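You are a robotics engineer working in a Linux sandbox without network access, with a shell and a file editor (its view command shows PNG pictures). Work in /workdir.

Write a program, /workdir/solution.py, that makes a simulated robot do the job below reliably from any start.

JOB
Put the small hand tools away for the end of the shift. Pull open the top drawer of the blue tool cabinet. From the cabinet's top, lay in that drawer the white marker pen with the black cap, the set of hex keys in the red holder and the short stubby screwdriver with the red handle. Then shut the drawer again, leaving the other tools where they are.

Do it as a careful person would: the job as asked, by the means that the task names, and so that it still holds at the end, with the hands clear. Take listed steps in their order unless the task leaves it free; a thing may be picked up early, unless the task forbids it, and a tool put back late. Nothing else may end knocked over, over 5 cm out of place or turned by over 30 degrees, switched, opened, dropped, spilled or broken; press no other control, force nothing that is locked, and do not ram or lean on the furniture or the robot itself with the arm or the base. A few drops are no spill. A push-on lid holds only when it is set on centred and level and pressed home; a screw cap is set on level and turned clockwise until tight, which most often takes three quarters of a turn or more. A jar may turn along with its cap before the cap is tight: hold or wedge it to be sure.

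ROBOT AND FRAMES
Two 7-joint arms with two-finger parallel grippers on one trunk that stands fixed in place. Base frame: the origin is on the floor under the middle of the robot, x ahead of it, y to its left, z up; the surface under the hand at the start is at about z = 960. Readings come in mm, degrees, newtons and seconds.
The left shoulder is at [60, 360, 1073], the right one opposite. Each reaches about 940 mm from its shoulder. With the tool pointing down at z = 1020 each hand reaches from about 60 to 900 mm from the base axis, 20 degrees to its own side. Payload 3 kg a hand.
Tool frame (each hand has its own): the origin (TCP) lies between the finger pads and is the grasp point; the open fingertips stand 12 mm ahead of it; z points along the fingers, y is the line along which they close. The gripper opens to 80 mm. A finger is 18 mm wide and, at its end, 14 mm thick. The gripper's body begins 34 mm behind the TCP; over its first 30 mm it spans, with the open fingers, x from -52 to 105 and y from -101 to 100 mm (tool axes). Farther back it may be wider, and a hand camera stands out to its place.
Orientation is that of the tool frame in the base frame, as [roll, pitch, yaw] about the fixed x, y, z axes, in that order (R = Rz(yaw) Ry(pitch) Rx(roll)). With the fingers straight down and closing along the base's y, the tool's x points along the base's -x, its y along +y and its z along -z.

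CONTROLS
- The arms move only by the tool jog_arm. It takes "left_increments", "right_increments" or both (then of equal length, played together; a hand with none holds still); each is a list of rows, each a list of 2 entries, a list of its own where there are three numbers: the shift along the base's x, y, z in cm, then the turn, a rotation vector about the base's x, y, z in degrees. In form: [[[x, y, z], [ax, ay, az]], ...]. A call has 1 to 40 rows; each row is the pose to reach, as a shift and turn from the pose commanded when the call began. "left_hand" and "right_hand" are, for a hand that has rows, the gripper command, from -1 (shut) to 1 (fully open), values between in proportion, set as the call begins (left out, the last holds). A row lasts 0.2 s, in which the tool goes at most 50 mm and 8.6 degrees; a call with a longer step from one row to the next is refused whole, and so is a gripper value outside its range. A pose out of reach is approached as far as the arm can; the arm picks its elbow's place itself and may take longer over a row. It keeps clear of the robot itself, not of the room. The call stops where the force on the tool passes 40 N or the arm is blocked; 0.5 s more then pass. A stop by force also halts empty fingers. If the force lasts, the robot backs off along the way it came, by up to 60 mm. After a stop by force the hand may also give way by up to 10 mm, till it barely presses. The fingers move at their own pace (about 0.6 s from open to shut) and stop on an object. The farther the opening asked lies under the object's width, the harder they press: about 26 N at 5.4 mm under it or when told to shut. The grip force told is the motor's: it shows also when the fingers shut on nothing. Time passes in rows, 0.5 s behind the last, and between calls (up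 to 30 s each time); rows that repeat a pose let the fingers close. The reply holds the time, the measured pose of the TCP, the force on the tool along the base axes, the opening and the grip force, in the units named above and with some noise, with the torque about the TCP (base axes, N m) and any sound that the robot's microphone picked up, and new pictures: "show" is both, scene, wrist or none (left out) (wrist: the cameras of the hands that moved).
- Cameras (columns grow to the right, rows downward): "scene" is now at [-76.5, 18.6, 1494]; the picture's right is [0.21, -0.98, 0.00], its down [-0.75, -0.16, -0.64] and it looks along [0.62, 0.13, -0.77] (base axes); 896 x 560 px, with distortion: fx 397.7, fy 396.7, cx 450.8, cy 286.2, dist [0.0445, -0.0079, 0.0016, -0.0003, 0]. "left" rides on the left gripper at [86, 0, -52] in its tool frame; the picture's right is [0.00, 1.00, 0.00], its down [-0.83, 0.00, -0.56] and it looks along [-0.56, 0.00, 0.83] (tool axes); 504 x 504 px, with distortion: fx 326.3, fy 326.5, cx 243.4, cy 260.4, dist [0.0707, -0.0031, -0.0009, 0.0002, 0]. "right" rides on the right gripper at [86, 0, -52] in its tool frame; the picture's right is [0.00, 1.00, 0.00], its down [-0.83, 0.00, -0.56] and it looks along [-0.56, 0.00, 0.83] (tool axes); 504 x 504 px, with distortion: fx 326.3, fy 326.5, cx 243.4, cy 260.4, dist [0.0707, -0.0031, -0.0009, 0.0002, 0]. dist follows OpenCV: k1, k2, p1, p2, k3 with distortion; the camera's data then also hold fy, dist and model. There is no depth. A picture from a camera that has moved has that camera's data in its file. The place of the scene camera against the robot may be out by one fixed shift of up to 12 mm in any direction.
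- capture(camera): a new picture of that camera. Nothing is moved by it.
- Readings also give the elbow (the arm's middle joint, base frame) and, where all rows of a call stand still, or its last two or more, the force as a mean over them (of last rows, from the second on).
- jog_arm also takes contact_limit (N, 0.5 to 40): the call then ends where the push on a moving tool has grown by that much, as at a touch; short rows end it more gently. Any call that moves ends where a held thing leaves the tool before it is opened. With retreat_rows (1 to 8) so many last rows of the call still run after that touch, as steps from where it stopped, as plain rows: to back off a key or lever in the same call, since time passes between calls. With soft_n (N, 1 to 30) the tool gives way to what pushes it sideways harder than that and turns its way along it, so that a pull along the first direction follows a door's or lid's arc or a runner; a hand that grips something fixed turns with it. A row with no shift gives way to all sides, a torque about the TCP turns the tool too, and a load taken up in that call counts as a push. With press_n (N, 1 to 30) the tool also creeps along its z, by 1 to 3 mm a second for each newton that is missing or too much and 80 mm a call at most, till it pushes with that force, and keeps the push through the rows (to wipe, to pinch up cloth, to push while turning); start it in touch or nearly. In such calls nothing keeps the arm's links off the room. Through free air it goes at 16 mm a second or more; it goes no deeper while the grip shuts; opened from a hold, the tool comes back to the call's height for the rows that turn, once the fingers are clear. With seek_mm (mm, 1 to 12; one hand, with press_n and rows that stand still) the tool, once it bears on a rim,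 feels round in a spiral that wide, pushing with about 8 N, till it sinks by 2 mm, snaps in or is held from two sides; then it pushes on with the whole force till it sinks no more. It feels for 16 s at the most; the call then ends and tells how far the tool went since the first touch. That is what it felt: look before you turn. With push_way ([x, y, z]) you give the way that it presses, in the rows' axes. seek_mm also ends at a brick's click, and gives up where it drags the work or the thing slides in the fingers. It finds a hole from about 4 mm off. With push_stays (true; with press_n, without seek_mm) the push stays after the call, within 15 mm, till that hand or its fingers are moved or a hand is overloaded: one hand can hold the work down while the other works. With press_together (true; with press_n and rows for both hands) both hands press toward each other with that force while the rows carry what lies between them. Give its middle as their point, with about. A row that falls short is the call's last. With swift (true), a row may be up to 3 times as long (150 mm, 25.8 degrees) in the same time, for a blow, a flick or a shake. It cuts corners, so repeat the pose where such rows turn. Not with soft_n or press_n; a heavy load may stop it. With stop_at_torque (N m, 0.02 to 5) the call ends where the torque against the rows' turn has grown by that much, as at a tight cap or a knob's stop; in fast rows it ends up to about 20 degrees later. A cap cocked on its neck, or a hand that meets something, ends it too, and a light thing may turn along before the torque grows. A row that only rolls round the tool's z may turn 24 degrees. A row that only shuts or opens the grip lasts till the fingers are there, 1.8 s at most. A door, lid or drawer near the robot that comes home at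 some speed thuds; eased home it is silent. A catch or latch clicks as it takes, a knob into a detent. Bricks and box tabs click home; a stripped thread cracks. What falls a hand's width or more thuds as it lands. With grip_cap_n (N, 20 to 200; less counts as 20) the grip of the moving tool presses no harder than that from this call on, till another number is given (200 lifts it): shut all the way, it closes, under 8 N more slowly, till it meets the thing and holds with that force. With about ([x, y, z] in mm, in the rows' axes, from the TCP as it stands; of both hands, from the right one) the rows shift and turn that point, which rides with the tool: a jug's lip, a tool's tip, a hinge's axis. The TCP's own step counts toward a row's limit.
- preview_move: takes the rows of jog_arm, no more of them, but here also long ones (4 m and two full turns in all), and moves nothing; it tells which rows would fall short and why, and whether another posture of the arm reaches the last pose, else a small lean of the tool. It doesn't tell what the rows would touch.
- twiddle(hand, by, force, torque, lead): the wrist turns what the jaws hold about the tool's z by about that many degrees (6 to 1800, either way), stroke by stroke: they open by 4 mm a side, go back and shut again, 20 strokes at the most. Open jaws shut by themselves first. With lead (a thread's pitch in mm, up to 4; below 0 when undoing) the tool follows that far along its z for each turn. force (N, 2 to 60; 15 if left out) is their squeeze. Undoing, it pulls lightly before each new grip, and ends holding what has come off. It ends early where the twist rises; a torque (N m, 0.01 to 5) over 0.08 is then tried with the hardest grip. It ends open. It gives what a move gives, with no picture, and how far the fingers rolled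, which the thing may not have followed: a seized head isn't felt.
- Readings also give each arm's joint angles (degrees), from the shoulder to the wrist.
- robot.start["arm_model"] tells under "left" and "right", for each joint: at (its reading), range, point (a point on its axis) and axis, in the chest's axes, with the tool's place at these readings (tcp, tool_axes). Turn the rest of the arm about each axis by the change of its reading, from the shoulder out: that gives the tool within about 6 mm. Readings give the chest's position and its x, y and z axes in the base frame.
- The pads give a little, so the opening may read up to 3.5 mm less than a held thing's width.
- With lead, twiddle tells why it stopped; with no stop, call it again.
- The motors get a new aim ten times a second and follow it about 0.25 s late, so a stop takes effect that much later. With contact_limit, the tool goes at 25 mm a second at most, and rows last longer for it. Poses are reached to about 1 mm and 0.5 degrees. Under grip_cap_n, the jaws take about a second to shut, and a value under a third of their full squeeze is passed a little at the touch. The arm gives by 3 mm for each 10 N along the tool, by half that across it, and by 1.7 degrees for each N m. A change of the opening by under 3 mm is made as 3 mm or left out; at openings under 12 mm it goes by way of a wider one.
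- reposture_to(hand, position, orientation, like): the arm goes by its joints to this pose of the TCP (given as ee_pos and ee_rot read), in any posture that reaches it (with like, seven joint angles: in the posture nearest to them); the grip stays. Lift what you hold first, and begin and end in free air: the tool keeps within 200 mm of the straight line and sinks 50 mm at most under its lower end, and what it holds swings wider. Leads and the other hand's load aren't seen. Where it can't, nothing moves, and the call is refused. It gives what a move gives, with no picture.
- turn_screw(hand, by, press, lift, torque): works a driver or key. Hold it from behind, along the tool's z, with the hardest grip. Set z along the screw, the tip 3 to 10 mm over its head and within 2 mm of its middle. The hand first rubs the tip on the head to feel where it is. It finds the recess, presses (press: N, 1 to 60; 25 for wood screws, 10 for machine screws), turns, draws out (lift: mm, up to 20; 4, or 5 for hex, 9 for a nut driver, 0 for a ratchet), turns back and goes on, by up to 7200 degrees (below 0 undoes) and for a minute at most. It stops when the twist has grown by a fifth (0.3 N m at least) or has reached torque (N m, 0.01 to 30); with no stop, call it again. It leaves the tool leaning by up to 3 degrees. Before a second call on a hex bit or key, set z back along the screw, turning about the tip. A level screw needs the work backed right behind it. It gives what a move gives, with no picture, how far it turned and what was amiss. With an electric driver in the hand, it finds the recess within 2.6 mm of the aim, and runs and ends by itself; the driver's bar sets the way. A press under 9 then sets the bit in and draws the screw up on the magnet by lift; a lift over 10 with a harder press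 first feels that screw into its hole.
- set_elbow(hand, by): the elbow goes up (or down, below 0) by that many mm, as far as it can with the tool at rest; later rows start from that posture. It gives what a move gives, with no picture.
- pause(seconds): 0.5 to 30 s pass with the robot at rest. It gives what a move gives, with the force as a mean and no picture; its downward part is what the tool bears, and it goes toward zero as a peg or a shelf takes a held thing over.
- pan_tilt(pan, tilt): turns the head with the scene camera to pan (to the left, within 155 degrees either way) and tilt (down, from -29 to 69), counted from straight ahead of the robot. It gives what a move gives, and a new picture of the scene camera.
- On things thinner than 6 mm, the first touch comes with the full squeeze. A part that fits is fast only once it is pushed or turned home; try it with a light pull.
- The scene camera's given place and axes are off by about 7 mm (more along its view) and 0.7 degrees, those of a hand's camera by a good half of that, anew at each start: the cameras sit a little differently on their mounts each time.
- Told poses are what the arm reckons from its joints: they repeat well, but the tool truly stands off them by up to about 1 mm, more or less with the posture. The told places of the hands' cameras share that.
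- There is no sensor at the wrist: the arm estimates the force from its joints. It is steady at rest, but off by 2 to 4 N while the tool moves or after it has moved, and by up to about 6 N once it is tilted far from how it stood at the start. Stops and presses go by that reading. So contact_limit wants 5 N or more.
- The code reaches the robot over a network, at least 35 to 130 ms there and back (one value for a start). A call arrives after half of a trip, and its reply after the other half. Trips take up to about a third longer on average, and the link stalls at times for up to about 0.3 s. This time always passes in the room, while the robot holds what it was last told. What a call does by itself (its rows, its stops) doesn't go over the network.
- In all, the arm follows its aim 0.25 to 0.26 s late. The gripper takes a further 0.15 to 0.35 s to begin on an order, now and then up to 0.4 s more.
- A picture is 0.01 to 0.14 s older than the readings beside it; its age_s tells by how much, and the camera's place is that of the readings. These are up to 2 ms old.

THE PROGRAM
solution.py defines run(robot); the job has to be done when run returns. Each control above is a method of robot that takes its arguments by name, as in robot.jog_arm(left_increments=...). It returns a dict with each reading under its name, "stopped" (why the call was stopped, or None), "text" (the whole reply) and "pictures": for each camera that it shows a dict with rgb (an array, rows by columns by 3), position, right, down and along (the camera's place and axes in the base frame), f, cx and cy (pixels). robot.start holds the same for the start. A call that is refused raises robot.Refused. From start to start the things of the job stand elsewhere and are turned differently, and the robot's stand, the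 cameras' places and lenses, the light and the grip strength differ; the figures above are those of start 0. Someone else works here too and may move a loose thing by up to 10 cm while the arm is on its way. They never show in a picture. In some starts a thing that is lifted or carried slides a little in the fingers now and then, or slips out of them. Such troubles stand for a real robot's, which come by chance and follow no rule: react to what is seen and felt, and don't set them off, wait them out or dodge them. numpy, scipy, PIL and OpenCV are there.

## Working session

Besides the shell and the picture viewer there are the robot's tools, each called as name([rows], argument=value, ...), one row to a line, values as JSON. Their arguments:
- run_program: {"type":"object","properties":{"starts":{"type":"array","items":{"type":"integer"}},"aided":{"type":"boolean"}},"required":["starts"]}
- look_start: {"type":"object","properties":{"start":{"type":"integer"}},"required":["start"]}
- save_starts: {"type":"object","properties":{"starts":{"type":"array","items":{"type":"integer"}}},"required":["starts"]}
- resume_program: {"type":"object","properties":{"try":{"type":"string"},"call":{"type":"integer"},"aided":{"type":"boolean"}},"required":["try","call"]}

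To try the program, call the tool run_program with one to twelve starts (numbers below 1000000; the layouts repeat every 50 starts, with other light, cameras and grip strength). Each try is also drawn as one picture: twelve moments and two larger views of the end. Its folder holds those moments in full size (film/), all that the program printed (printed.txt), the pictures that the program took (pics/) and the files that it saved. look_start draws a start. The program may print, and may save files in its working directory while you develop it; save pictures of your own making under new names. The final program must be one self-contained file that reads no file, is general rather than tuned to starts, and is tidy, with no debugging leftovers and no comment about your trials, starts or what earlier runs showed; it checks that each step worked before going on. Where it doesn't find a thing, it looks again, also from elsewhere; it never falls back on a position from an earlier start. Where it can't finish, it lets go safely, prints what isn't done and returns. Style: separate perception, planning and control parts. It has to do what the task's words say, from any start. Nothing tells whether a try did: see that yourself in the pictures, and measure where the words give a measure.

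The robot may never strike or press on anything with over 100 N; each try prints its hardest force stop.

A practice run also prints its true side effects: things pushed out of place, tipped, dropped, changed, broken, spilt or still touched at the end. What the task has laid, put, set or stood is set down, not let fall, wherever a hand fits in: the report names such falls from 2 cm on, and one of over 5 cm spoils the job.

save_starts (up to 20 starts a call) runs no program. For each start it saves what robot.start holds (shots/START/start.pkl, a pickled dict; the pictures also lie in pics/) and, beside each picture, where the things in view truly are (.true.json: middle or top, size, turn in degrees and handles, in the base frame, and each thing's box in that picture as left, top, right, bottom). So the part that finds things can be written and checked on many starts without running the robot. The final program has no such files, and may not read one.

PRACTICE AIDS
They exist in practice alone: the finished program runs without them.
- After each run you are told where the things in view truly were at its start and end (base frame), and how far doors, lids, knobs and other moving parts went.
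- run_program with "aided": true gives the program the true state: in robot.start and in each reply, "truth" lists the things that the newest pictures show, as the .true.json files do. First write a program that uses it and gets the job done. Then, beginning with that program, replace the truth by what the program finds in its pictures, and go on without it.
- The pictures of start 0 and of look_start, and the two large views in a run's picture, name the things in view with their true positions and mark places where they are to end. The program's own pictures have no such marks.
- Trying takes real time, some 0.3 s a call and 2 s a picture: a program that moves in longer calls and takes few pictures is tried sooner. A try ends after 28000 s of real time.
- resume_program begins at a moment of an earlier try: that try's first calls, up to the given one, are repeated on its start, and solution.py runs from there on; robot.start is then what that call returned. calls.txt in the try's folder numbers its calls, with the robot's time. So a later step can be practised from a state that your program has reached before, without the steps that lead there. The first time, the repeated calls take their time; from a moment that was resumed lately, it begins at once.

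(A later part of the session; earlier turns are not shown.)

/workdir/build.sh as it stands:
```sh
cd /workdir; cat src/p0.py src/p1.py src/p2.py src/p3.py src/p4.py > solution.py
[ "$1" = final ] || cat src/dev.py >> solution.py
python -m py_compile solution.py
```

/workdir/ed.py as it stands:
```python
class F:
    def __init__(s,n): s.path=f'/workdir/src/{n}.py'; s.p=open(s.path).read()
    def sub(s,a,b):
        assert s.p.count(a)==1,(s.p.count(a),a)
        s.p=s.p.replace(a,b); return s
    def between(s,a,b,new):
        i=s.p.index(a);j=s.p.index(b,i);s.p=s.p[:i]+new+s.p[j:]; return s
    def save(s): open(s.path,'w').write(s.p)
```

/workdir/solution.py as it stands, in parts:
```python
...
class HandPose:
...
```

```bash
cd /workdir && cat src/p4.py
```

```text
# ======================================================================================
# The job
# ======================================================================================

HEAD_ANGLES = ((8, 52), (-10, 45), (25, 45), (0, 62))
STANDPOINTS = ((230, 264, 1240), (330, 200, 1180), (120, 200, 1200))  # depth, aside, height
DRAWER_STANDPOINTS = ((112, 70), (112, -70), (10, 0))  # to see behind its panel and under the top
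PULL_SLANT = 10.0  # of the level hand against the drawer's runners
PULL_POSTURE = (45, -8, 30, 139, -112, 64, 48)
PULL_LINE, PUSH_LINE = 140.0, 20.0  # base y at which the right arm has room to work the drawer
PUSH_PITCH = -20.0


@dataclass
class Carry:
    """A tool in a hand, and where it was taken from."""
    name: str
    arm: Arm
    load: Load
    grasp: HandPose
    source: Sighting


class Job:
    def __init__(self, robot):
        self.body = Body(robot)
        self.arms = {side: Arm(self.body, side) for side in ("left", "right")}
        self.reaches = [arm.reach for arm in self.arms.values()]
        self.scene = None
        self.carry = None
        self.failures = []  # grasps that did not work, each with the pose of its tool then
        self.drawer_is_shut = True
        self.troubles = {}

    # Looking

    def park(self, arm):
        position = arm.reach.shoulder + [360, -200 * arm.reach.sign, 170]
        if not (arm.is_at(position, TOOL_DOWN) or arm.travel(position, TOOL_DOWN, opening=OPEN_WIDTH)):
            raise Trouble(f"the {arm.side} arm could not be moved aside")

    def use(self, side):
        """The arm on that side, with the other one out of its way."""
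        self.park(self.arms["left" if side == "right" else "right"])
        return self.arms[side]

    def survey_views(self, depth, aside, height):
        """A picture of the top from each side."""
        views = []
        for arm in self.arms.values():
            orientation = hand_frame(self.scene.cabinet[2] + 90 * arm.reach.sign)
            position = self.scene.point(depth, -aside * arm.reach.sign, height)
            arm.travel(arm.reach.pulled_in(position, orientation), orientation, opening=OPEN_WIDTH)
            views.append(arm.view())
        return views

    def locate_cabinet(self):
        for attempt, angles in enumerate(HEAD_ANGLES):
            if attempt:
                for arm in self.arms.values():
                    self.park(arm)
            guess = find_cabinet(self.body.head_view(*angles))
            if guess is not None:
                self.scene = Scene(guess)
                views = self.survey_views(*STANDPOINTS[0])
                cabinet = refine_cabinet(views, guess)
                if cabinet is not None:
                    self.scene.cabinet = cabinet
                    self.scene.survey(views)
                    return
        raise Trouble("the blue cabinet was not found")

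    def look_into_drawer(self, side, depth=45.0, aside=0.0):
        """Note what lies in the drawer. True if it is seen to be open."""
        arm = self.use(side)
        arm.travel(self.scene.point(depth - self.scene.opening, aside, FREE_Z + 10),
                   hand_frame(self.scene.cabinet[2]), opening=OPEN_WIDTH)
        view = arm.view()
        opening = drawer_opening(view, self.scene.cabinet)
        if opening is not None:
            self.scene.opening = opening
        if self.scene.opening > 70:
            self.scene.update(self.scene.drawer_finder(view))
        return opening is not None

    def look_down(self, arm, into_drawer):
        view = arm.view()
        if into_drawer:
            self.scene.update(self.scene.drawer_finder(view))
        else:
            self.scene.cabinet = nudge_cabinet(view, self.scene.cabinet)
            self.scene.update(self.scene.top_finder(view))

    def seek(self, name):
        """Look for a thing in the drawer and on the top, from one place after another."""
        for over_drawer, over_top in zip(DRAWER_STANDPOINTS, STANDPOINTS):
            if name not in self.scene.things:
                self.look_into_drawer("right", *over_drawer)
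            if name not in self.scene.things:
                self.park(self.arms["right"])
                self.scene.survey(self.survey_views(*over_top))
        if name not in self.scene.things:
            raise Trouble("it was not found")

    # The drawer

    def pull_point(self, ahead, height, line=PULL_LINE):
        """A point that far past the pull's lip, into the cabinet."""
        aside = np.clip(line - self.scene.cabinet[1], -200, 200)
        return self.scene.point(ahead - PULL_DEPTH - self.scene.opening, aside, height)

    def open_drawer(self):
        """Pinch the pull from above and below, and draw the drawer out as far as there is room."""
        arm = self.use("right")
        down = hand_frame(self.scene.cabinet[2])
        level = turn(Z, self.scene.cabinet[2] + PULL_SLANT - 90) @ turn(X, -90)
        outward = -turn(Z, self.scene.cabinet[2])[:, 0]
        wanted = min(250.0, self.scene.cabinet[0] - PULL_DEPTH - 155)
        for depth in (5, 12, 0):
            if not (arm.travel(self.pull_point(-60, 1150), down, opening=56)
                    and arm.reposture(self.pull_point(-60, 1140), level, PULL_POSTURE)):
                raise Trouble("the hand could not be brought before the drawer")
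            before, around = (self.pull_point(ahead, PULL_MIDDLE_Z) for ahead in (-45, depth))
            at_pull = arm.slide(before) and arm.slide(around, TOUCH_STEP, contact_limit=10)
            if at_pull:
                arm.set_opening(0)
            if at_pull and abs(arm.width - PULL_HEIGHT) < 5:
                self.drawer_is_shut = False
                start = arm.aim[0]
                arm.slide(start + 20 * outward, TOUCH_STEP, give=10)
                arm.slide(start + (wanted - self.scene.opening) * outward, 16, give=10)
                self.scene.opening += (arm.pose[0] - start) @ outward
            arm.set_opening(56)
            arm.slide(self.pull_point(-22, PULL_MIDDLE_Z), 10)
            arm.slide(self.pull_point(-22, 1140))
            if arm.pose[0][2] < 1100 or not arm.reposture(self.pull_point(80, 1150), down):
                raise Trouble("the hand could not be taken away from the pull")
            if not (self.look_into_drawer("right") or self.look_into_drawer("right", aside=-90)):
                self.scene.opening = 0.0
            if self.scene.opening > wanted - 25:
                return
        raise Trouble("the drawer did not come open")

    def shut_drawer(self):
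        """Push the pull with shut fingertips until the drawer stands against its stop."""
        arm = self.use("right")
        orientation = hand_frame(self.scene.cabinet[2], PUSH_PITCH)
        tip = orientation @ [-9, 0, FINGERTIP]
        inward = turn(Z, self.scene.cabinet[2])[:, 0]
        for line in (PUSH_LINE, PUSH_LINE - 60, PUSH_LINE + 50):
            start = self.pull_point(-22, PULL_MIDDLE_Z, line) - tip
            home = self.pull_point(self.scene.opening, PULL_MIDDLE_Z, line) - tip
            if (arm.travel(above(start, orientation), orientation, opening=0)
                    and arm.slide(start + 40 * Z) and arm.slide(start, TOUCH_STEP, contact_limit=10)):
                arm.slide(home - 16 * inward, TOUCH_STEP, contact_limit=20)
                for force in (12, 22):
                    at_stop = not arm.slide(home + 20 * inward, CREEP_STEP, contact_limit=force)
                self.scene.opening = max((home - arm.pose[0]) @ inward, 0.0)
                self.drawer_is_shut = at_stop and self.scene.opening < 10
                arm.slide(arm.aim[0] - min(40, (arm.aim[0] - start) @ inward) * inward, 15)
            arm.rise()
            if self.drawer_is_shut:
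                return
        raise Trouble("the drawer did not shut")

    # Taking a tool

    def plan(self, name, present=None):
        failed = [grasp for grasp, pose in self.failures if self.scene.things[name].is_near(pose)]
        return plan_taking(self.scene, name, self.reaches, present, failed)

    def is_hemmed_in(self, name):
        """Whether a tool would be much easier to take once the other wanted ones are gone."""
        if name not in self.scene.things:
            return False
        grasp, _ = self.plan(name)
        if grasp and grasp.cost < AWKWARD:
            return False
        alone = {other: thing for other, thing in self.scene.things.items()
                 if other == name or other not in WANTED}
        scene = replace(self.scene, things=alone)
        easier = (plan_grasp(scene, name, self.reaches, loose=loose) for loose in (False, True))
        return any(option and (grasp is None or option.cost < grasp.cost - 3) for option in easier)

    def hover(self, name):
        """Bring a hand over a tool and plan from there, until plan and pictures agree."""
        present, agreeing = None, 0
        for _ in range(8):
            if name not in self.scene.things:
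                self.seek(name)
                present = None
            thing = self.scene.things[name]
            grasp, push = self.plan(name, present)
            if grasp is None:
                raise Trouble("no hand can get at it")
            if present and (grasp.is_near(present) or agreeing >= 3):
                if thing.seen > 0.4 or grasp.is_press:  # a hemmed-in tool may not show from here
                    return grasp, push
                self.failures.append((grasp, thing.pose))
                del self.scene.things[name]
                continue
            arm, present = self.use(grasp.side), grasp
            if not arm.approach(above(grasp.position, grasp.orientation), grasp.orientation):
                self.failures.append((grasp, thing.pose))
                present = None
            self.look_down(arm, thing.in_drawer)
            now = self.scene.things.get(name)
            agreeing = agreeing + 1 if now and now.is_near(thing.pose) else 0
        raise Trouble("it could not be sighted from above")

    def lies_under_hand(self, arm, thing):
        """False if a last look shows that the tool is no longer where the hand has gone."""
        view = arm.view()
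        if view.position[2] < thing.support + 60:  # from so low the tool is seen only end on
            return True
        finder = self.scene.drawer_finder(view) if thing.in_drawer else self.scene.top_finder(view)
        fit = finder.refine(thing.shape, thing.pose, (1.2, 0.6))
        return fit.seen < 0.25 or fit.match > 0.1

    def pick_up(self, name, look_again):
        """One try at taking a tool, or at making it easier to take. True if it is in the hand."""
        grasp, push = self.hover(name)
        arm, thing = self.use(grasp.side), self.scene.things[name]
        pose = thing.pose
        if arm.approach(above(grasp.position, grasp.orientation), grasp.orientation):
            arm.set_opening(grasp.opening)
            arm.slide(grasp.position, TOUCH_STEP, contact_limit=8)
        went_well = (np.linalg.norm(arm.pose[0] - grasp.position) < (6 if grasp.is_press else 3)
                     and (not look_again or self.lies_under_hand(arm, thing)))
        if went_well and push is not None:
            went_well = self.shift(thing, arm, grasp, push)
        elif went_well:
            if self.lift(name, arm, grasp):
                return True
            went_well = False
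            arm.set_opening(grasp.opening)
        if not went_well:
            self.failures.append((grasp, pose))
        arm.rise()
        arm.set_opening(OPEN_WIDTH)
        self.look_down(arm, thing.in_drawer)
        return False

    def shift(self, thing, arm, contact, push):
        """Move a tool across the mat, under the fingertips or loosely between them."""
        width = thing.shape.hold.width
        if contact.is_press:
            arm.slide(contact.position - 8 * Z, GENTLE_STEP, contact_limit=6)
            arm.slide(arm.aim[0] - 1.5 * Z, GENTLE_STEP)
        else:
            arm.set_opening(width + 4)
        start = arm.aim[0]
        done = arm.slide(start + push, 3, give=6, contact_limit=15 if contact.is_press else 10)
        thing.pose = thing.pose + (arm.pose[0] - start) * [1, 1, 0]
        if not contact.is_press:
            arm.set_opening(width + 12)
        return done

    def lift(self, name, arm, grasp):
        """Shut the fingers on a tool and take it up. True if it has come along."""
        thing = self.scene.things[name]
        arm.set_opening(0)
        if not -8 < arm.width - thing.shape.hold.width < 22:
            return False
        self.carry = Carry(name, arm, Load.gripped(thing, *arm.pose), grasp, thing)
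        arm.slide(arm.aim[0] + 8 * Z, GENTLE_STEP)
        if self.still_held():
            arm.rise(self.carry.load.outline())
        if self.still_held():
            del self.scene.things[name]
        return self.still_held()

    def still_held(self):
        if self.carry and self.carry.arm.width < self.carry.load.shape.hold.width - 9:
            self.carry = None
        return self.carry is not None

    # Laying it down

    def lower(self, position):
        """Lower the load until it bears on something. Returns how far above position that is."""
        arm = self.carry.arm
        arm.slide(position + 60 * Z, CARRY_STEP / 2)
        if self.still_held():
            arm.slide(position + 12 * Z, TOUCH_STEP, contact_limit=8)
        for force in (6, 12):
            if self.still_held() and arm.pose[0][2] > position[2] + 4:
                arm.slide(position - 5 * Z, GENTLE_STEP, contact_limit=force)
        return arm.pose[0][2] - position[2]

    def release(self, thing, opening):
        arm = self.carry.arm
        self.scene.things[self.carry.name] = thing
        self.carry = None
        arm.set_opening(opening)
        arm.slide(arm.aim[0] + 40 * Z, 10)

    def lay_down(self):
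        """Carry the held tool to the drawer and set it on the floor. False if it is lost."""
        arm, load = self.carry.arm, self.carry.load
        outline, failed, heights = load.outline(), [], []
        for _ in range(4):
            spot = plan_laying(self.scene, load, arm.reach, failed)
            if spot is None:
                break
            over = above(spot.position, spot.orientation, outline)
            edge = over + (self.scene.opening / 2 + 40) * turn(Z, self.scene.cabinet[2])[:, 0]
            arrived = all(arm.travel(point, spot.orientation, outline) and self.still_held()
                          for point in ([over] if failed else [edge, over]))
            height = self.lower(spot.position) if arrived else np.inf
            if not self.still_held():
                return False
            # A tool that has slid down in the fingers meets the floor early, at every spot alike.
            if height < 12 or height < 40 and any(abs(height - other) < 4 for other in heights):
                self.release(load.lying(*arm.pose, DRAWER_FLOOR_Z), spot.opening)
                return True
            failed.append(spot)
            heights.append(height)
        raise Trouble("it could not be laid in the drawer")

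    def put_back(self):
        """Set a tool that is still in a hand down where it was taken from."""
        if self.still_held():
            arm, grasp = self.carry.arm, self.carry.grasp
            outline = self.carry.load.outline()
            arm.travel(above(grasp.position, grasp.orientation, outline), grasp.orientation, outline)
            if self.still_held():
                self.lower(np.r_[arm.aim[0][:2], grasp.position[2]])
            if self.still_held():
                self.release(self.carry.source, grasp.opening)
            arm.rise()

    # The whole

    def is_in_drawer(self, name):
        return bool(self.scene) and name in self.scene.things and self.scene.things[name].in_drawer

    def put_away(self, name):
        """Bring a tool into the drawer. One that slips from the hand is looked for and taken again."""
        for attempt in range(9):
            laid = False
            if self.pick_up(name, look_again=attempt < 4):
                side = self.carry.arm.side
                laid = self.lay_down()
                self.look_into_drawer(side)
            self.seek(name)
            if self.is_in_drawer(name) and (laid or self.scene.things[name].is_clear()):
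                return
        raise Trouble("it could not be brought to the drawer")

    def put_all_away(self):
        """The tools in their order, but one that is hemmed in waits for its neighbours."""
        for attempt in range(3):
            for name in WANTED:
                try:
                    if not (self.is_in_drawer(name) or attempt == 0 and self.is_hemmed_in(name)):
                        self.put_away(name)
                except FAULTS as trouble:
                    self.troubles[name] = trouble
                    self.put_back()

    def do(self):
        try:
            self.locate_cabinet()
            self.open_drawer()
            self.put_all_away()
            self.shut_drawer()
        except FAULTS as trouble:
            self.troubles["job"] = trouble
        for arm in self.arms.values():
            with contextlib.suppress(*FAULTS):
                self.put_back()
                self.park(arm)

    def left_undone(self):
        undone = [f"the {name} is not in the drawer ({self.troubles.get(name, 'it was not reached')})"
                  for name in WANTED if not self.is_in_drawer(name)]
        if not self.drawer_is_shut:
            undone.append("the drawer is not shut")
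        if "job" in self.troubles:
            undone.append(str(self.troubles["job"]))
        return undone


def run(robot):
    job = Job(robot)
    job.do()
    undone = job.left_undone()
    print("Not done: " + "; ".join(undone) if undone else "The three tools are in the shut drawer.")
```

```bash
cd /workdir && python - <<'E'
from ed import F
F('p2').sub("""            presses.append(HandPose(reach.side, positions[costs.argmin()], orientation, 0.0, costs.min()))
""","""            position = positions[costs.argmin()]
            presses.append(HandPose(reach.side, position, orientation, 0.0, costs.min()))
""").save()
E
awk 'length>105 {print FILENAME": "FNR}' src/p[0-4].py; sh build.sh && wc -l solution.py && cat src/dev.py
```

```text
1743 solution.py


# ---- development harness
import time as _time, pickle as _pickle, traceback as _tb
_LOG = open('log.txt', 'w')
_T = {}
_N = [0]
def log(*a): print(*a, file=_LOG, flush=True)
def _r(v, n=0): return np.round(np.asarray(v, float), n).tolist() if n else np.round(np.asarray(v, float)).astype(int).tolist()
_call = Body.call
def call(self, control, **a):
    try: r = _call(self, control, **a)
    except Exception as e:
        log('REFUSED', control, e); raise
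    _N[0] += 1
    for t in r.get('truth', None) or []: _T[t['name']] = t
    R = self.readings
    side = a.get('hand') or ('left' if 'left_increments' in a else 'right')
    if control in ('jog_arm', 'reposture_to'):
        extra = [l for l in r['text'].split('\n') if l and 'joints allow' not in l and not l.startswith(('left_', 'right_', 'clock', 'chest', 'head', 'truth'))]
        log(f"  #{_N[0]} t{R['clock']} {side[0]} n{len(a.get(side + '_increments', []))} {_r(R[side + '_ee_pos'], 1)} {_r(R[side + '_ee_rot'])} F{_r(R[side + '_force'])} w{R[side + '_grip_width']} q{_r(R[side + '_joint angles'])}",
            'cl%s' % a['contact_limit'] if 'contact_limit' in a else '', 'STOP ' + str(r['stopped']) if r['stopped'] else '', ' / '.join(extra)[:200] if not r['stopped'] else '')
    else: log(f"  #{_N[0]} {control}", a.get('camera', ''))
    return r
Body.call = call
_view = Arm.view
def view(self):
    v = _view(self); v.meta = dict(picture=self.body.readings['pictures'][self.side], n=_N[0], side=self.side, pose=self.pose, width=self.width, position=v.position.copy())
    return v
Arm.view = view
_REC = []
def _seeing(kind):
    f0 = getattr(Scene, kind)
    def g(self, arg):
        views, support = (arg, MAT_Z) if kind == 'survey' else ([arg.view], arg.support)
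        before = {n: (SHAPES[n].index(t.shape), t.pose.copy(), t.support, t.match) for n, t in self.things.items()}
        t0 = _time.time(); f0(self, arg); o = []
        for n in SHAPES:
            f = self.things.get(n)
            if f is None: o.append(n[:4] + ':-'); continue
            if f.support != support or f.seen < 0.05: continue
            if n in _T:
                e = f.pose - [*_T[n]['centre'][:2], _T[n]['yaw']]; e[2] = wrapped(e[2]); o.append(f"{n[:4]} e{_r(e)} m{f.match:.2f}" + (f" s{f.seen:.1f}" if f.seen < 0.95 else "") + (f" u{f.sureness:.1f}" if f.shape.tip and f.sureness < 2.1 else ""))
            else: o.append(f"{n[:4]} {_r(f.pose)} m{f.match:.2f}" + (f" s{f.seen:.1f}" if f.seen < 0.95 else "") + (f" u{f.sureness:.1f}" if f.shape.tip and f.sureness < 2.1 else ""))
        log('SEE%d' % len(_REC), kind, 'top' if support == MAT_Z else 'drawer %.0f' % self.opening, ' | '.join(o), '%.1fs' % (_time.time() - t0), 'cab', _r(self.cabinet, 1))
        _REC.append(dict(kind=kind, views=[v.meta for v in views], cabinet=self.cabinet, opening=self.opening, support=support, before=before, truth=dict(_T)))
        _pickle.dump(_REC, open('rec.pkl', 'wb'))
    setattr(Scene, kind, g)
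_seeing('survey'); _seeing('update')
_lb = Job.lies_under_hand
def lies_under_hand(self, arm, t):
    got = []
    def view(): got.append(Arm.view(arm)); return got[0]
    arm.view = view; ok = _lb(self, arm, t); del arm.view
    v = got[0]; name = [n for n in SHAPES if t.shape in SHAPES[n]][0]
    f = self.scene.drawer_finder(v) if t.in_drawer else self.scene.top_finder(v)
    b = f.refine(t.shape, t.pose, (1.2, 0.6))
    e = _r(t.pose[:2] - _T[name]['centre'][:2]) if name in _T else None
    log('BOT%d' % len(_REC), name[:4], ok, f"m{b.match:.2f} s{b.seen:.2f} d{_r(b.pose - t.pose)} e{e}")
    _REC.append(dict(kind='bottom', name=name, views=[v.meta], cabinet=self.scene.cabinet, opening=self.scene.opening, support=t.support, before={n: (SHAPES[n].index(t.shape), t.pose.copy(), t.support, t.match) for n, t in self.scene.things.items()}, truth=dict(_T)))
    _pickle.dump(_REC, open('rec.pkl', 'wb'))
    return ok
Job.lies_under_hand = lies_under_hand
def _traced(cls, name, fmt=None):
    f = getattr(cls, name)
    def g(self, *a, **k):
        if fmt is None: log(name.upper(), *[x for x in a if isinstance(x, str)])
        r = f(self, *a, **k)
        if fmt: log(name.upper(), fmt(self, a, r))
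        return r
    setattr(cls, name, g)
def _desc(self, a, r):
    g, push = r
    if g is None: return 'NONE'
    t = self.scene.things[a[0]]
    p, ro, y = Rotation.from_matrix(turn(Z, -t.pose[2]) @ g.orientation @ TOOL_DOWN.T).as_euler('yxz', degrees=True)
    return f"{g.side} c{g.cost:.1f} p{p:.0f} r{ro:.0f} k{(y + 90) % 180 - 90:.0f} gap{(g.opening - t.shape.hold.width) / 2:.0f} at{_r(g.position, 1)} push{None if push is None else _r(push)}"
_traced(Job, 'plan', _desc)
_traced(Job, 'lower', lambda s, a, r: '%.1f' % r)
_traced(Arm, 'straighten', lambda s, a, r: ('goal ' if a else '') + str(_r(s.reading('joint angles'))))
for _n in ('open_drawer', 'shut_drawer', 'put_away', 'lay_down', 'seek', 'put_back'): _traced(Job, _n)
def _cab(self, a, r):
    t = _T.get('top tool cabinet drawer')
    return f"{_r(self.scene.cabinet, 1)} true {t and [t['centre'][0] - 130, t['centre'][1]]} cams {[_r(x.camera_offset, 1) for x in self.arms.values()]}"
_traced(Job, 'locate_cabinet', _cab)
_run = run
def run(robot):
    for t in robot.start.get('truth', None) or []: _T[t['name']] = t
    try: _run(robot)
    except Exception:
        log(_tb.format_exc()); raise
_pa = Job.put_away
def _put_away(self, name):
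    try: _pa(self, name)
    except Exception as e:
        log('FAULT', _tb.format_exc() if not isinstance(e, Trouble) else e); raise
Job.put_away = _put_away
```

run_program(starts=[42,35,41,37], aided=true)

```text
start 42: the program ran to its end; ended at 791 s after 313 calls; force stops 0; side effects: none; picture: runs/033_start42/film.png
truly, at the start (base frame, mm): top tool cabinet drawer middle [621.0, 50.0, 872.0], slid to 0.0 (shut 0.0, open 375.0); marker pen middle [561.0, -183.0, 969.0], turned -129.0 degrees; hex key set middle [854.0, -141.0, 974.0], turned -133.0 degrees; stubby screwdriver middle [895.0, -30.0, 976.0], turned -166.0 degrees; wire brush middle [538.0, 126.0, 980.0], turned -83.0 degrees; hex key middle [559.0, 348.0, 962.0], turned 7.0 degrees; spirit level middle [761.0, 149.0, 986.0], turned -83.0 degrees; flat screwdriver middle [870.0, 193.0, 975.0], turned -95.0 degrees
truly, at the end (base frame, mm): top tool cabinet drawer middle [621.0, 50.0, 872.0], slid to -0.0 (shut 0.0, open 375.0); marker pen middle [623.0, 51.0, 861.0], turned 179.0 degrees; hex key set middle [660.0, 133.0, 866.0], turned 180.0 degrees; stubby screwdriver middle [594.0, -37.0, 861.0], turned 176.0 degrees; hex key middle [559.0, 348.0, 962.0], turned 7.0 degrees
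truly, parts that move: top tool cabinet drawer slides from 0 (shut) to 375 (open) mm: 0 at the start, 0 to 249.2 on the way, -0 at the end; second tool cabinet drawer slides from 0 (shut) to 375 (open) mm: 0 at the start, 0 to 0 on the way, 0 at the end; third tool cabinet drawer slides from 0 (shut) to 375 (open) mm: 0 at the start, 0 to 0 on the way, 0 at the end; fourth tool cabinet drawer slides from 0 (shut) to 375 (open) mm: 0 at the start, 0 to 0 on the way, 0 at the end
The three tools are in the shut drawer.

start 35: the program ran to its end; ended at 333 s after 146 calls; force stops 0; side effects: none; picture: runs/033_start35/film.png
truly, at the start (base frame, mm): top tool cabinet drawer middle [621.0, 0.0, 872.0], slid to 0.0 (shut 0.0, open 375.0); marker pen middle [652.0, -231.0, 969.0], turned 94.0 degrees; hex key set middle [735.0, -231.0, 974.0], turned 152.0 degrees; stubby screwdriver middle [907.0, -165.0, 976.0], turned -94.0 degrees; wire brush middle [538.0, 76.0, 980.0], turned -82.0 degrees; spirit level middle [691.0, 99.0, 986.0], turned -83.0 degrees; hex key middle [559.0, 298.0, 962.0], turned 7.0 degrees; flat screwdriver middle [801.0, 143.0, 975.0], turned -95.0 degrees
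truly, at the end (base frame, mm): top tool cabinet drawer middle [621.0, 0.0, 872.0], slid to -0.0 (shut 0.0, open 375.0); marker pen middle [629.0, 2.0, 861.0], turned -180.0 degrees; hex key set middle [643.0, -101.0, 866.0], turned -180.0 degrees; stubby screwdriver middle [578.0, 89.0, 862.0], turned 177.0 degrees; hex key middle [559.0, 298.0, 962.0], turned 7.0 degrees
truly, parts that move: top tool cabinet drawer slides from 0 (shut) to 375 (open) mm: 0 at the start, 0 to 249.3 on the way, -0 at the end; second tool cabinet drawer slides from 0 (shut) to 375 (open) mm: 0 at the start, 0 to 0 on the way, 0 at the end; third tool cabinet drawer slides from 0 (shut) to 375 (open) mm: 0 at the start, 0 to 0 on the way, 0 at the end; fourth tool cabinet drawer slides from 0 (shut) to 375 (open) mm: 0 at the start, 0 to 0 on the way, 0 at the end
The three tools are in the shut drawer.

start 41: the program ran to its end; ended at 285 s after 112 calls; force stops 0; side effects: none; picture: runs/033_start41/film.png
truly, at the start (base frame, mm): top tool cabinet drawer middle [571.0, 150.0, 872.0], slid to 0.0 (shut 0.0, open 375.0); marker pen middle [582.0, -56.0, 969.0], turned -117.0 degrees; hex key set middle [717.0, -117.0, 974.0], turned 1.0 degrees; stubby screwdriver middle [870.0, -30.0, 976.0], turned 90.0 degrees; wire brush middle [488.0, 226.0, 980.0], turned -83.0 degrees; spirit level middle [688.0, 226.0, 986.0], turned -83.0 degrees; hex key middle [509.0, 448.0, 962.0], turned 7.0 degrees; flat screwdriver middle [797.0, 270.0, 975.0], turned -95.0 degrees
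truly, at the end (base frame, mm): top tool cabinet drawer middle [571.0, 150.0, 872.0], slid to -0.0 (shut 0.0, open 375.0); marker pen middle [573.0, 149.0, 861.0], turned 180.0 degrees; hex key set middle [558.0, 49.0, 866.0], turned 180.0 degrees; stubby screwdriver middle [555.0, 298.0, 869.0], turned -180.0 degrees; hex key middle [509.0, 448.0, 962.0], turned 7.0 degrees
truly, parts that move: top tool cabinet drawer slides from 0 (shut) to 375 (open) mm: 0 at the start, 0 to 249.1 on the way, -0 at the end; second tool cabinet drawer slides from 0 (shut) to 375 (open) mm: 0 at the start, 0 to 0 on the way, 0 at the end; third tool cabinet drawer slides from 0 (shut) to 375 (open) mm: 0 at the start, 0 to 0 on the way, 0 at the end; fourth tool cabinet drawer slides from 0 (shut) to 375 (open) mm: 0 at the start, 0 to 0 on the way, 0 at the end
The three tools are in the shut drawer.

start 37: the program ran to its end; ended at 349 s after 120 calls; force stops 0; side effects: none; picture: runs/033_start37/film.png
truly, at the start (base frame, mm): top tool cabinet drawer middle [621.0, 100.0, 872.0], slid to 0.0 (shut 0.0, open 375.0); marker pen middle [600.0, -141.0, 969.0], turned -179.0 degrees; hex key set middle [717.0, -79.0, 974.0], turned 174.0 degrees; stubby screwdriver middle [868.0, 54.0, 976.0], turned 90.0 degrees; hex key middle [559.0, 398.0, 962.0], turned 7.0 degrees; wire brush middle [538.0, 176.0, 980.0], turned -83.0 degrees; spirit level middle [707.0, 199.0, 986.0], turned -83.0 degrees; flat screwdriver middle [817.0, 243.0, 975.0], turned -95.0 degrees
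truly, at the end (base frame, mm): top tool cabinet drawer middle [621.0, 100.0, 872.0], slid to -0.0 (shut 0.0, open 375.0); marker pen middle [623.0, 101.0, 861.0], turned -180.0 degrees; hex key set middle [607.0, -2.0, 866.0], turned 0.0 degrees; stubby screwdriver middle [622.0, 190.0, 869.0], turned -21.0 degrees; hex key middle [559.0, 398.0, 962.0], turned 7.0 degrees
truly, parts that move: top tool cabinet drawer slides from 0 (shut) to 375 (open) mm: 0 at the start, 0 to 248.6 on the way, -0 at the end; second tool cabinet drawer slides from 0 (shut) to 375 (open) mm: 0 at the start, 0 to 0 on the way, 0 at the end; third tool cabinet drawer slides from 0 (shut) to 375 (open) mm: 0 at the start, 0 to 0 on the way, 0 at the end; fourth tool cabinet drawer slides from 0 (shut) to 375 (open) mm: 0 at the start, 0 to 0 on the way, 0 at the end
The three tools are in the shut drawer.
```

```bash
cd /workdir && grep -v '^  #' runs/033_start42/log.txt | cut -c1-190 | head -120
```

```text
SEE0 survey top spir e[1, 2, 180] m0.92 | wire e[4, 7, 1] m0.86 s0.8 | hex  e[1, -2, 0] m0.79 | stub e[1, -3, 13] m0.76 | flat e[-1, 0, -1] m0.83 | mark e[3, -4, 1] m0.67 16.7s cab [490.2, 5
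LOCATE_CABINET [490.2, 50.3, -0.2] true [491.0, 50.0] cams [[-3.0, -0.6, 0.4], [-1.0, 3.1, -3.1]]
OPEN_DRAWER
SEE1 update drawer 247  0.0s cab [490.2, 50.3, -0.2]
PLAN right c1.1 p14 r0 k0 gap14 at[564.9, -185.0, 975.9] pushNone
PUT_AWAY marker pen
PLAN right c1.1 p14 r0 k0 gap14 at[564.9, -185.0, 975.9] pushNone
STRAIGHTEN goal [27, 3, -5, 100, -7, 90, -29]
SEE2 update top spir e[1, 2, 180] m0.92 | wire e[4, 7, 1] m0.86 s0.8 | flat e[-1, 0, -1] m0.83 | mark e[-1, -2, 0] m0.76 0.2s cab [490.7, 48.8, -0.2]
PLAN right c1.1 p14 r0 k0 gap14 at[561.3, -183.7, 975.9] pushNone
BOT3 mark True m0.60 s0.79 d[0, 0, 1] e[-1, -2]
LAY_DOWN
LOWER 0.4
SEE4 update drawer 247 mark e[-3, -2, 1] m0.94 0.0s cab [490.7, 48.8, -0.2]
SEEK marker pen
PLAN right c3.1 p-28 r0 k-0 gap14 at[855.9, -142.0, 980.0] pushNone
PUT_AWAY hex key set
PLAN right c3.1 p-28 r0 k-0 gap14 at[855.9, -142.0, 980.0] pushNone
STRAIGHTEN goal [4, 40, 14, 56, 7, 61, -36]
SEE5 update top spir e[1, 2, 180] m0.92 | wire e[4, 7, 1] m0.86 s0.8 | hex  e[1, 0, 1] m0.66 | stub e[-2, -8, 6] m0.88 | flat e[-1, 0, -1] m0.83 0.2s cab [489.7, 46.3, -0.2]
PLAN right c3.2 p-28 r0 k0 gap14 at[856.3, -139.6, 980.0] pushNone
BOT6 hex  True m0.36 s0.86 d[-1, 3, 8] e[1, 0]
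LAY_DOWN
LOWER 0.4
SEE7 update drawer 246 hex  e[-2, -2, -1] m0.85 | mark e[-2, -3, 0] m0.92 0.0s cab [489.7, 46.3, -0.2]
SEEK hex key set
PLAN right c11.2 p42 r-24 k-12 gap10 at[914.9, -37.8, 992.5] push[5, -35, 0]
PUT_AWAY stubby screwdriver
PLAN right c11.2 p42 r-24 k-12 gap10 at[914.9, -37.8, 992.5] push[5, -35, 0]
STRAIGHTEN goal [10, 47, 17, 56, -2, 33, -161]
SEE8 update top spir e[1, 2, 180] m0.92 | wire e[4, 7, 1] m0.86 s0.8 | stub e[1, -2, -1] m0.64 | flat e[-1, 0, -1] m0.83 0.2s cab [491.7, 44.3, -0.2]
PLAN right c6.1 p49 r0 k0 gap-18 at[913.2, -27.6, 1008.0] push[-39, -92, 0]
SEE9 update top spir e[1, 2, 180] m0.92 | wire e[4, 7, 1] m0.86 s0.8 | stub e[1, -2, 3] m0.49 | flat e[-1, 0, -1] m0.83 0.0s cab [491.7, 43.8, -0.2]
PLAN right c5.9 p49 r0 k0 gap-18 at[912.9, -26.6, 1008.0] push[-39, -92, 0]
BOT10 stub True m1.00 s0.55 d[0, -1, -1] e[1, -2]
SEE11 update top spir e[1, 2, 180] m0.92 | wire e[4, 7, 1] m0.86 s0.8 | stub e[1, -2, 5] m0.48 | flat e[-1, 0, -1] m0.83 0.4s cab [492.2, 44.8, -0.2]
SEEK stubby screwdriver
PLAN right c5.9 p49 r0 k0 gap-18 at[912.2, -26.7, 1008.0] push[-23, -55, 0]
SEE12 update top spir e[1, 2, 180] m0.92 | wire e[4, 7, 1] m0.86 s0.8 | stub e[1, -2, 2] m0.50 | flat e[-1, 0, -1] m0.83 0.0s cab [491.7, 45.8, -0.2]
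PLAN right c5.9 p49 r0 k0 gap-18 at[912.9, -26.9, 1008.0] push[-39, -92, 0]
BOT13 stub True m1.00 s0.58 d[-1, 0, -2] e[1, -2]
SEE14 update top spir e[1, 2, 180] m0.92 | wire e[4, 7, 1] m0.86 s0.8 | stub e[2, -1, 7] m0.47 | flat e[-1, 0, -1] m0.83 0.1s cab [492.2, 45.8, -0.2]
SEEK stubby screwdriver
PLAN right c6.1 p49 r0 k0 gap-18 at[913.4, -24.9, 1008.0] push[-23, -55, 0]
SEE15 update top spir e[1, 2, 180] m0.92 | wire e[4, 7, 1] m0.86 s0.8 | stub e[1, -2, 2] m0.62 | flat e[-1, 0, -1] m0.83 0.0s cab [491.7, 45.3, -0.2]
PLAN right c5.9 p49 r0 k0 gap-18 at[912.9, -27.0, 1008.0] push[-39, -92, 0]
BOT16 stub True m0.99 s0.51 d[-1, 1, -2] e[1, -2]
SEE17 update top spir e[1, 2, 180] m0.92 | wire e[4, 7, 1] m0.86 s0.8 | stub e[1, -3, 7] m0.46 | flat e[-1, 0, -1] m0.83 0.1s cab [492.2, 45.3, -0.2]
SEEK stubby screwdriver
PLAN right c6.0 p49 r0 k0 gap-18 at[912.6, -26.4, 1008.0] push[-23, -55, 0]
SEE18 update top spir e[1, 2, 180] m0.92 | wire e[4, 7, 1] m0.86 s0.8 | stub e[1, -1, 1] m0.50 | flat e[-1, 0, -1] m0.83 0.0s cab [491.7, 46.8, -0.2]
PLAN right c5.9 p49 r0 k0 gap-18 at[913.1, -26.1, 1008.0] push[-39, -92, 0]
BOT19 stub True m0.97 s0.53 d[-1, 0, -3] e[1, -1]
SEE20 update top spir e[1, 2, 180] m0.92 | wire e[4, 7, 1] m0.86 s0.8 | stub e[1, -4, 6] m0.45 | flat e[-1, 0, -1] m0.83 0.1s cab [491.7, 45.8, -0.2]
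SEEK stubby screwdriver
PLAN right c5.9 p49 r0 k0 gap-18 at[912.4, -27.6, 1008.0] push[-23, -55, 0]
SEE21 update top spir e[1, 2, 180] m0.92 | wire e[4, 7, 1] m0.86 s0.8 | stub e[1, -2, 2] m0.49 | flat e[-1, 0, -1] m0.83 0.0s cab [491.7, 45.8, -0.2]
PLAN right c5.9 p49 r0 k0 gap-18 at[912.6, -26.7, 1008.0] push[-39, -92, 0]
SEE22 update top spir e[1, 2, 180] m0.92 | wire e[4, 7, 1] m0.86 s0.8 | stub e[1, -4, 7] m0.48 | flat e[-1, 0, -1] m0.83 0.1s cab [492.2, 46.3, -0.2]
SEEK stubby screwdriver
PLAN right c6.0 p49 r0 k0 gap-18 at[912.3, -27.2, 1008.0] push[-23, -55, 0]
SEE23 update top spir e[1, 2, 180] m0.92 | wire e[4, 7, 1] m0.86 s0.8 | stub e[1, -1, 2] m0.53 | flat e[-1, 0, -1] m0.83 0.0s cab [491.7, 45.8, -0.2]
PLAN right c5.9 p49 r0 k0 gap-18 at[912.7, -26.3, 1008.0] push[-39, -92, 0]
SEE24 update top spir e[1, 2, 180] m0.92 | wire e[4, 7, 1] m0.86 s0.8 | stub e[1, -4, 10] m0.47 | flat e[-1, 0, -1] m0.83 0.1s cab [492.2, 44.8, -0.2]
SEEK stubby screwdriver
PLAN right c6.1 p49 r0 k0 gap-18 at[912.2, -27.1, 1008.0] push[-23, -55, 0]
SEE25 update top spir e[1, 2, 180] m0.92 | wire e[4, 7, 1] m0.86 s0.8 | stub e[1, -1, -2] m0.62 | flat e[-1, 0, -1] m0.83 0.0s cab [491.7, 44.3, -0.2]
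PLAN right c6.0 p49 r0 k0 gap-18 at[912.9, -27.2, 1008.0] push[-39, -92, 0]
SEE26 update top spir e[1, 2, 180] m0.92 | wire e[4, 7, 1] m0.86 s0.8 | stub e[2, -2, 8] m0.49 | flat e[-1, 0, -1] m0.83 0.1s cab [492.2, 44.8, -0.2]
SEEK stubby screwdriver
PLAN right c6.0 p49 r0 k0 gap-18 at[912.7, -26.5, 1008.0] push[-23, -55, 0]
SEE27 update top spir e[1, 2, 180] m0.92 | wire e[4, 7, 1] m0.86 s0.8 | stub e[2, -1, 3] m0.51 | flat e[-1, 0, -1] m0.83 0.0s cab [491.7, 46.3, -0.2]
PLAN right c5.9 p49 r0 k0 gap-18 at[912.7, -26.7, 1008.0] push[-39, -92, 0]
SEE28 update top spir e[1, 2, 180] m0.92 | wire e[4, 7, 1] m0.86 s0.8 | stub e[2, -2, 7] m0.47 | flat e[-1, 0, -1] m0.83 0.1s cab [492.2, 46.8, -0.2]
SEEK stubby screwdriver
PLAN right c6.0 p49 r0 k0 gap-18 at[912.0, -26.2, 1008.0] push[-23, -55, 0]
SEE29 update top spir e[1, 2, 180] m0.92 | wire e[4, 7, 1] m0.86 s0.8 | stub e[2, -1, 2] m0.50 | flat e[-1, 0, -1] m0.83 0.0s cab [491.7, 47.8, -0.2]
PLAN right c5.9 p49 r0 k0 gap-18 at[912.9, -27.0, 1008.0] push[-39, -92, 0]
SEE30 update top spir e[1, 2, 180] m0.92 | wire e[4, 7, 1] m0.86 s0.8 | stub e[2, -2, 5] m0.50 | flat e[-1, 0, -1] m0.83 0.1s cab [492.2, 48.3, -0.2]
SEEK stubby screwdriver
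FAULT it could not be brought to the drawer
PUT_BACK
PUT_AWAY stubby screwdriver
PLAN right c5.9 p49 r0 k0 gap-18 at[912.3, -27.3, 1008.0] push[-23, -55, 0]
SEE31 update top spir e[1, 2, 180] m0.92 | wire e[4, 7, 1] m0.86 s0.8 | stub e[2, -1, 1] m0.53 | flat e[-1, 0, -1] m0.83 0.0s cab [491.7, 47.3, -0.2]
PLAN right c5.8 p49 r0 k0 gap-18 at[912.3, -27.3, 1008.0] push[-39, -92, 0]
BOT32 stub True m0.98 s0.53 d[-1, 0, -2] e[2, -1]
SEE33 update top spir e[1, 2, 180] m0.92 | wire e[4, 7, 1] m0.86 s0.8 | stub e[2, -3, 11] m0.48 | flat e[-1, 0, -1] m0.83 0.1s cab [492.2, 44.8, -0.2]
SEEK stubby screwdriver
PLAN right c5.5 p56 r0 k0 gap-18 at[915.5, -25.3, 1007.5] push[-23, -55, 0]
SEE34 update top spir e[1, 2, 180] m0.92 | wire e[4, 7, 1] m0.86 s0.8 | stub e[1, 0, 0] m0.53 | flat e[-1, 0, -1] m0.83 0.0s cab [491.2, 46.3, -0.2]
PLAN right c6.5 p49 r0 k15 gap-18 at[912.3, -28.8, 1008.0] push[-25, -25, 0]
BOT35 stub True m0.94 s0.51 d[0, -2, 4] e[1, 0]
SEE36 update top spir e[1, 2, 180] m0.92 | wire e[4, 7, 1] m0.86 s0.8 | stub e[1, -1, 2] m0.65 | flat e[-1, 0, -1] m0.83 0.1s cab [491.2, 43.8, -0.2]
SEEK stubby screwdriver
PLAN right c11.2 p42 r-24 k-12 gap10 at[914.5, -35.6, 992.5] push[4, -35, 0]
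SEE37 update top spir e[1, 2, 180] m0.92 | wire e[4, 7, 1] m0.86 s0.8 | stub e[1, -1, 0] m0.64 | flat e[-1, 0, -1] m0.83 0.0s cab [491.7, 44.8, -0.2]
PLAN right c11.1 p42 r-24 k-12 gap10 at[913.8, -36.8, 992.5] push[6, -100, 0]
BOT38 stub True m0.55 s0.99 d[-1, 0, 2] e[1, -1]
SEE39 update top spir e[1, 2, 180] m0.92 | wire e[4, 7, 1] m0.86 s0.8 | stub e[1, 3, -8] m0.70 | flat e[-1, 0, -1] m0.83 0.1s cab [492.2, 45.3, -0.2]
SEEK stubby screwdriver
PLAN right c7.2 p42 r-6 k12 gap14 at[911.5, -75.1, 981.9] pushNone
SEE40 update top spir e[1, 2, 180] m0.92 | wire e[4, 7, 1] m0.86 s0.8 | stub e[1, 2, -2] m0.62 | flat e[-1, 0, -1] m0.83 0.0s cab [491.7, 44.8, -0.2]
PLAN right c7.0 p42 r0 k0 gap14 at[917.5, -73.2, 984.4] pushNone
BOT41 stub True m0.86 s0.77 d[-2, -1, -5] e[1, 2]
SEE42 update top spir e[1, 2, 180] m0.92 | wire e[4, 7, 1] m0.86 s0.8 | stub e[1, 1, -9] m0.73 | flat e[-1, 0, -1] m0.83 0.0s cab [492.2, 43.8, -0.2]
SEEK stubby screwdriver
PLAN right c6.7 p42 r0 k0 gap14 at[912.4, -73.1, 986.4] push[3, -20, 0]
SEE43 update top spir e[1, 2, 180] m0.92 | wire e[4, 7, 1] m0.86 s0.8 | stub e[1, 1, -10] m0.67 | flat e[-1, 0, -1] m0.83 0.0s cab [491.7, 44.8, -0.2]
PLAN right c6.8 p42 r0 k0 gap14 at[912.4, -72.9, 986.4] push[3, -20, 0]
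SEE44 update top spir e[1, 2, 180] m0.92 | wire e[4, 7, 1] m0.86 s0.8 | stub e[2, 1, -3] m0.72 | flat e[-1, 0, -1] m0.83 0.0s cab [492.2, 42.8, -0.2]
SEEK stubby screwdriver
PLAN right c4.7 p42 r-6 k0 gap14 at[907.9, -91.2, 986.3] push[-18, -57, 0]
SEE45 update top spir e[1, 2, 180] m0.92 | wire e[4, 7, 1] m0.86 s0.8 | stub e[3, 0, -7] m0.70 | flat e[-1, 0, -1] m0.83 0.0s cab [492.2, 43.8, -0.2]
PLAN right c4.8 p42 r-6 k0 gap14 at[907.7, -93.4, 986.3] push[-12, -33, 0]
SEE46 update top spir e[1, 2, 180] m0.92 | wire e[4, 7, 1] m0.86 s0.8 | stub e[3, -1, -3] m0.77 | flat e[-1, 0, -1] m0.83 0.1s cab [492.2, 43.8, -0.2]
SEEK stubby screwdriver
PLAN right c9.0 p35 r-6 k36 gap19 at[888.5, -111.9, 982.0] pushNone
SEE47 update top spir e[1, 2, 180] m0.92 | wire e[4, 7, 1] m0.86 s0.8 | stub e[3, -1, -3] m0.77 | flat e[-1, 0, -1] m0.83 0.0s cab [491.7, 43.8, -0.2]
PLAN right c7.6 p28 r-18 k12 gap14 at[884.9, -113.8, 989.7] push[-77, -64, 0]
```

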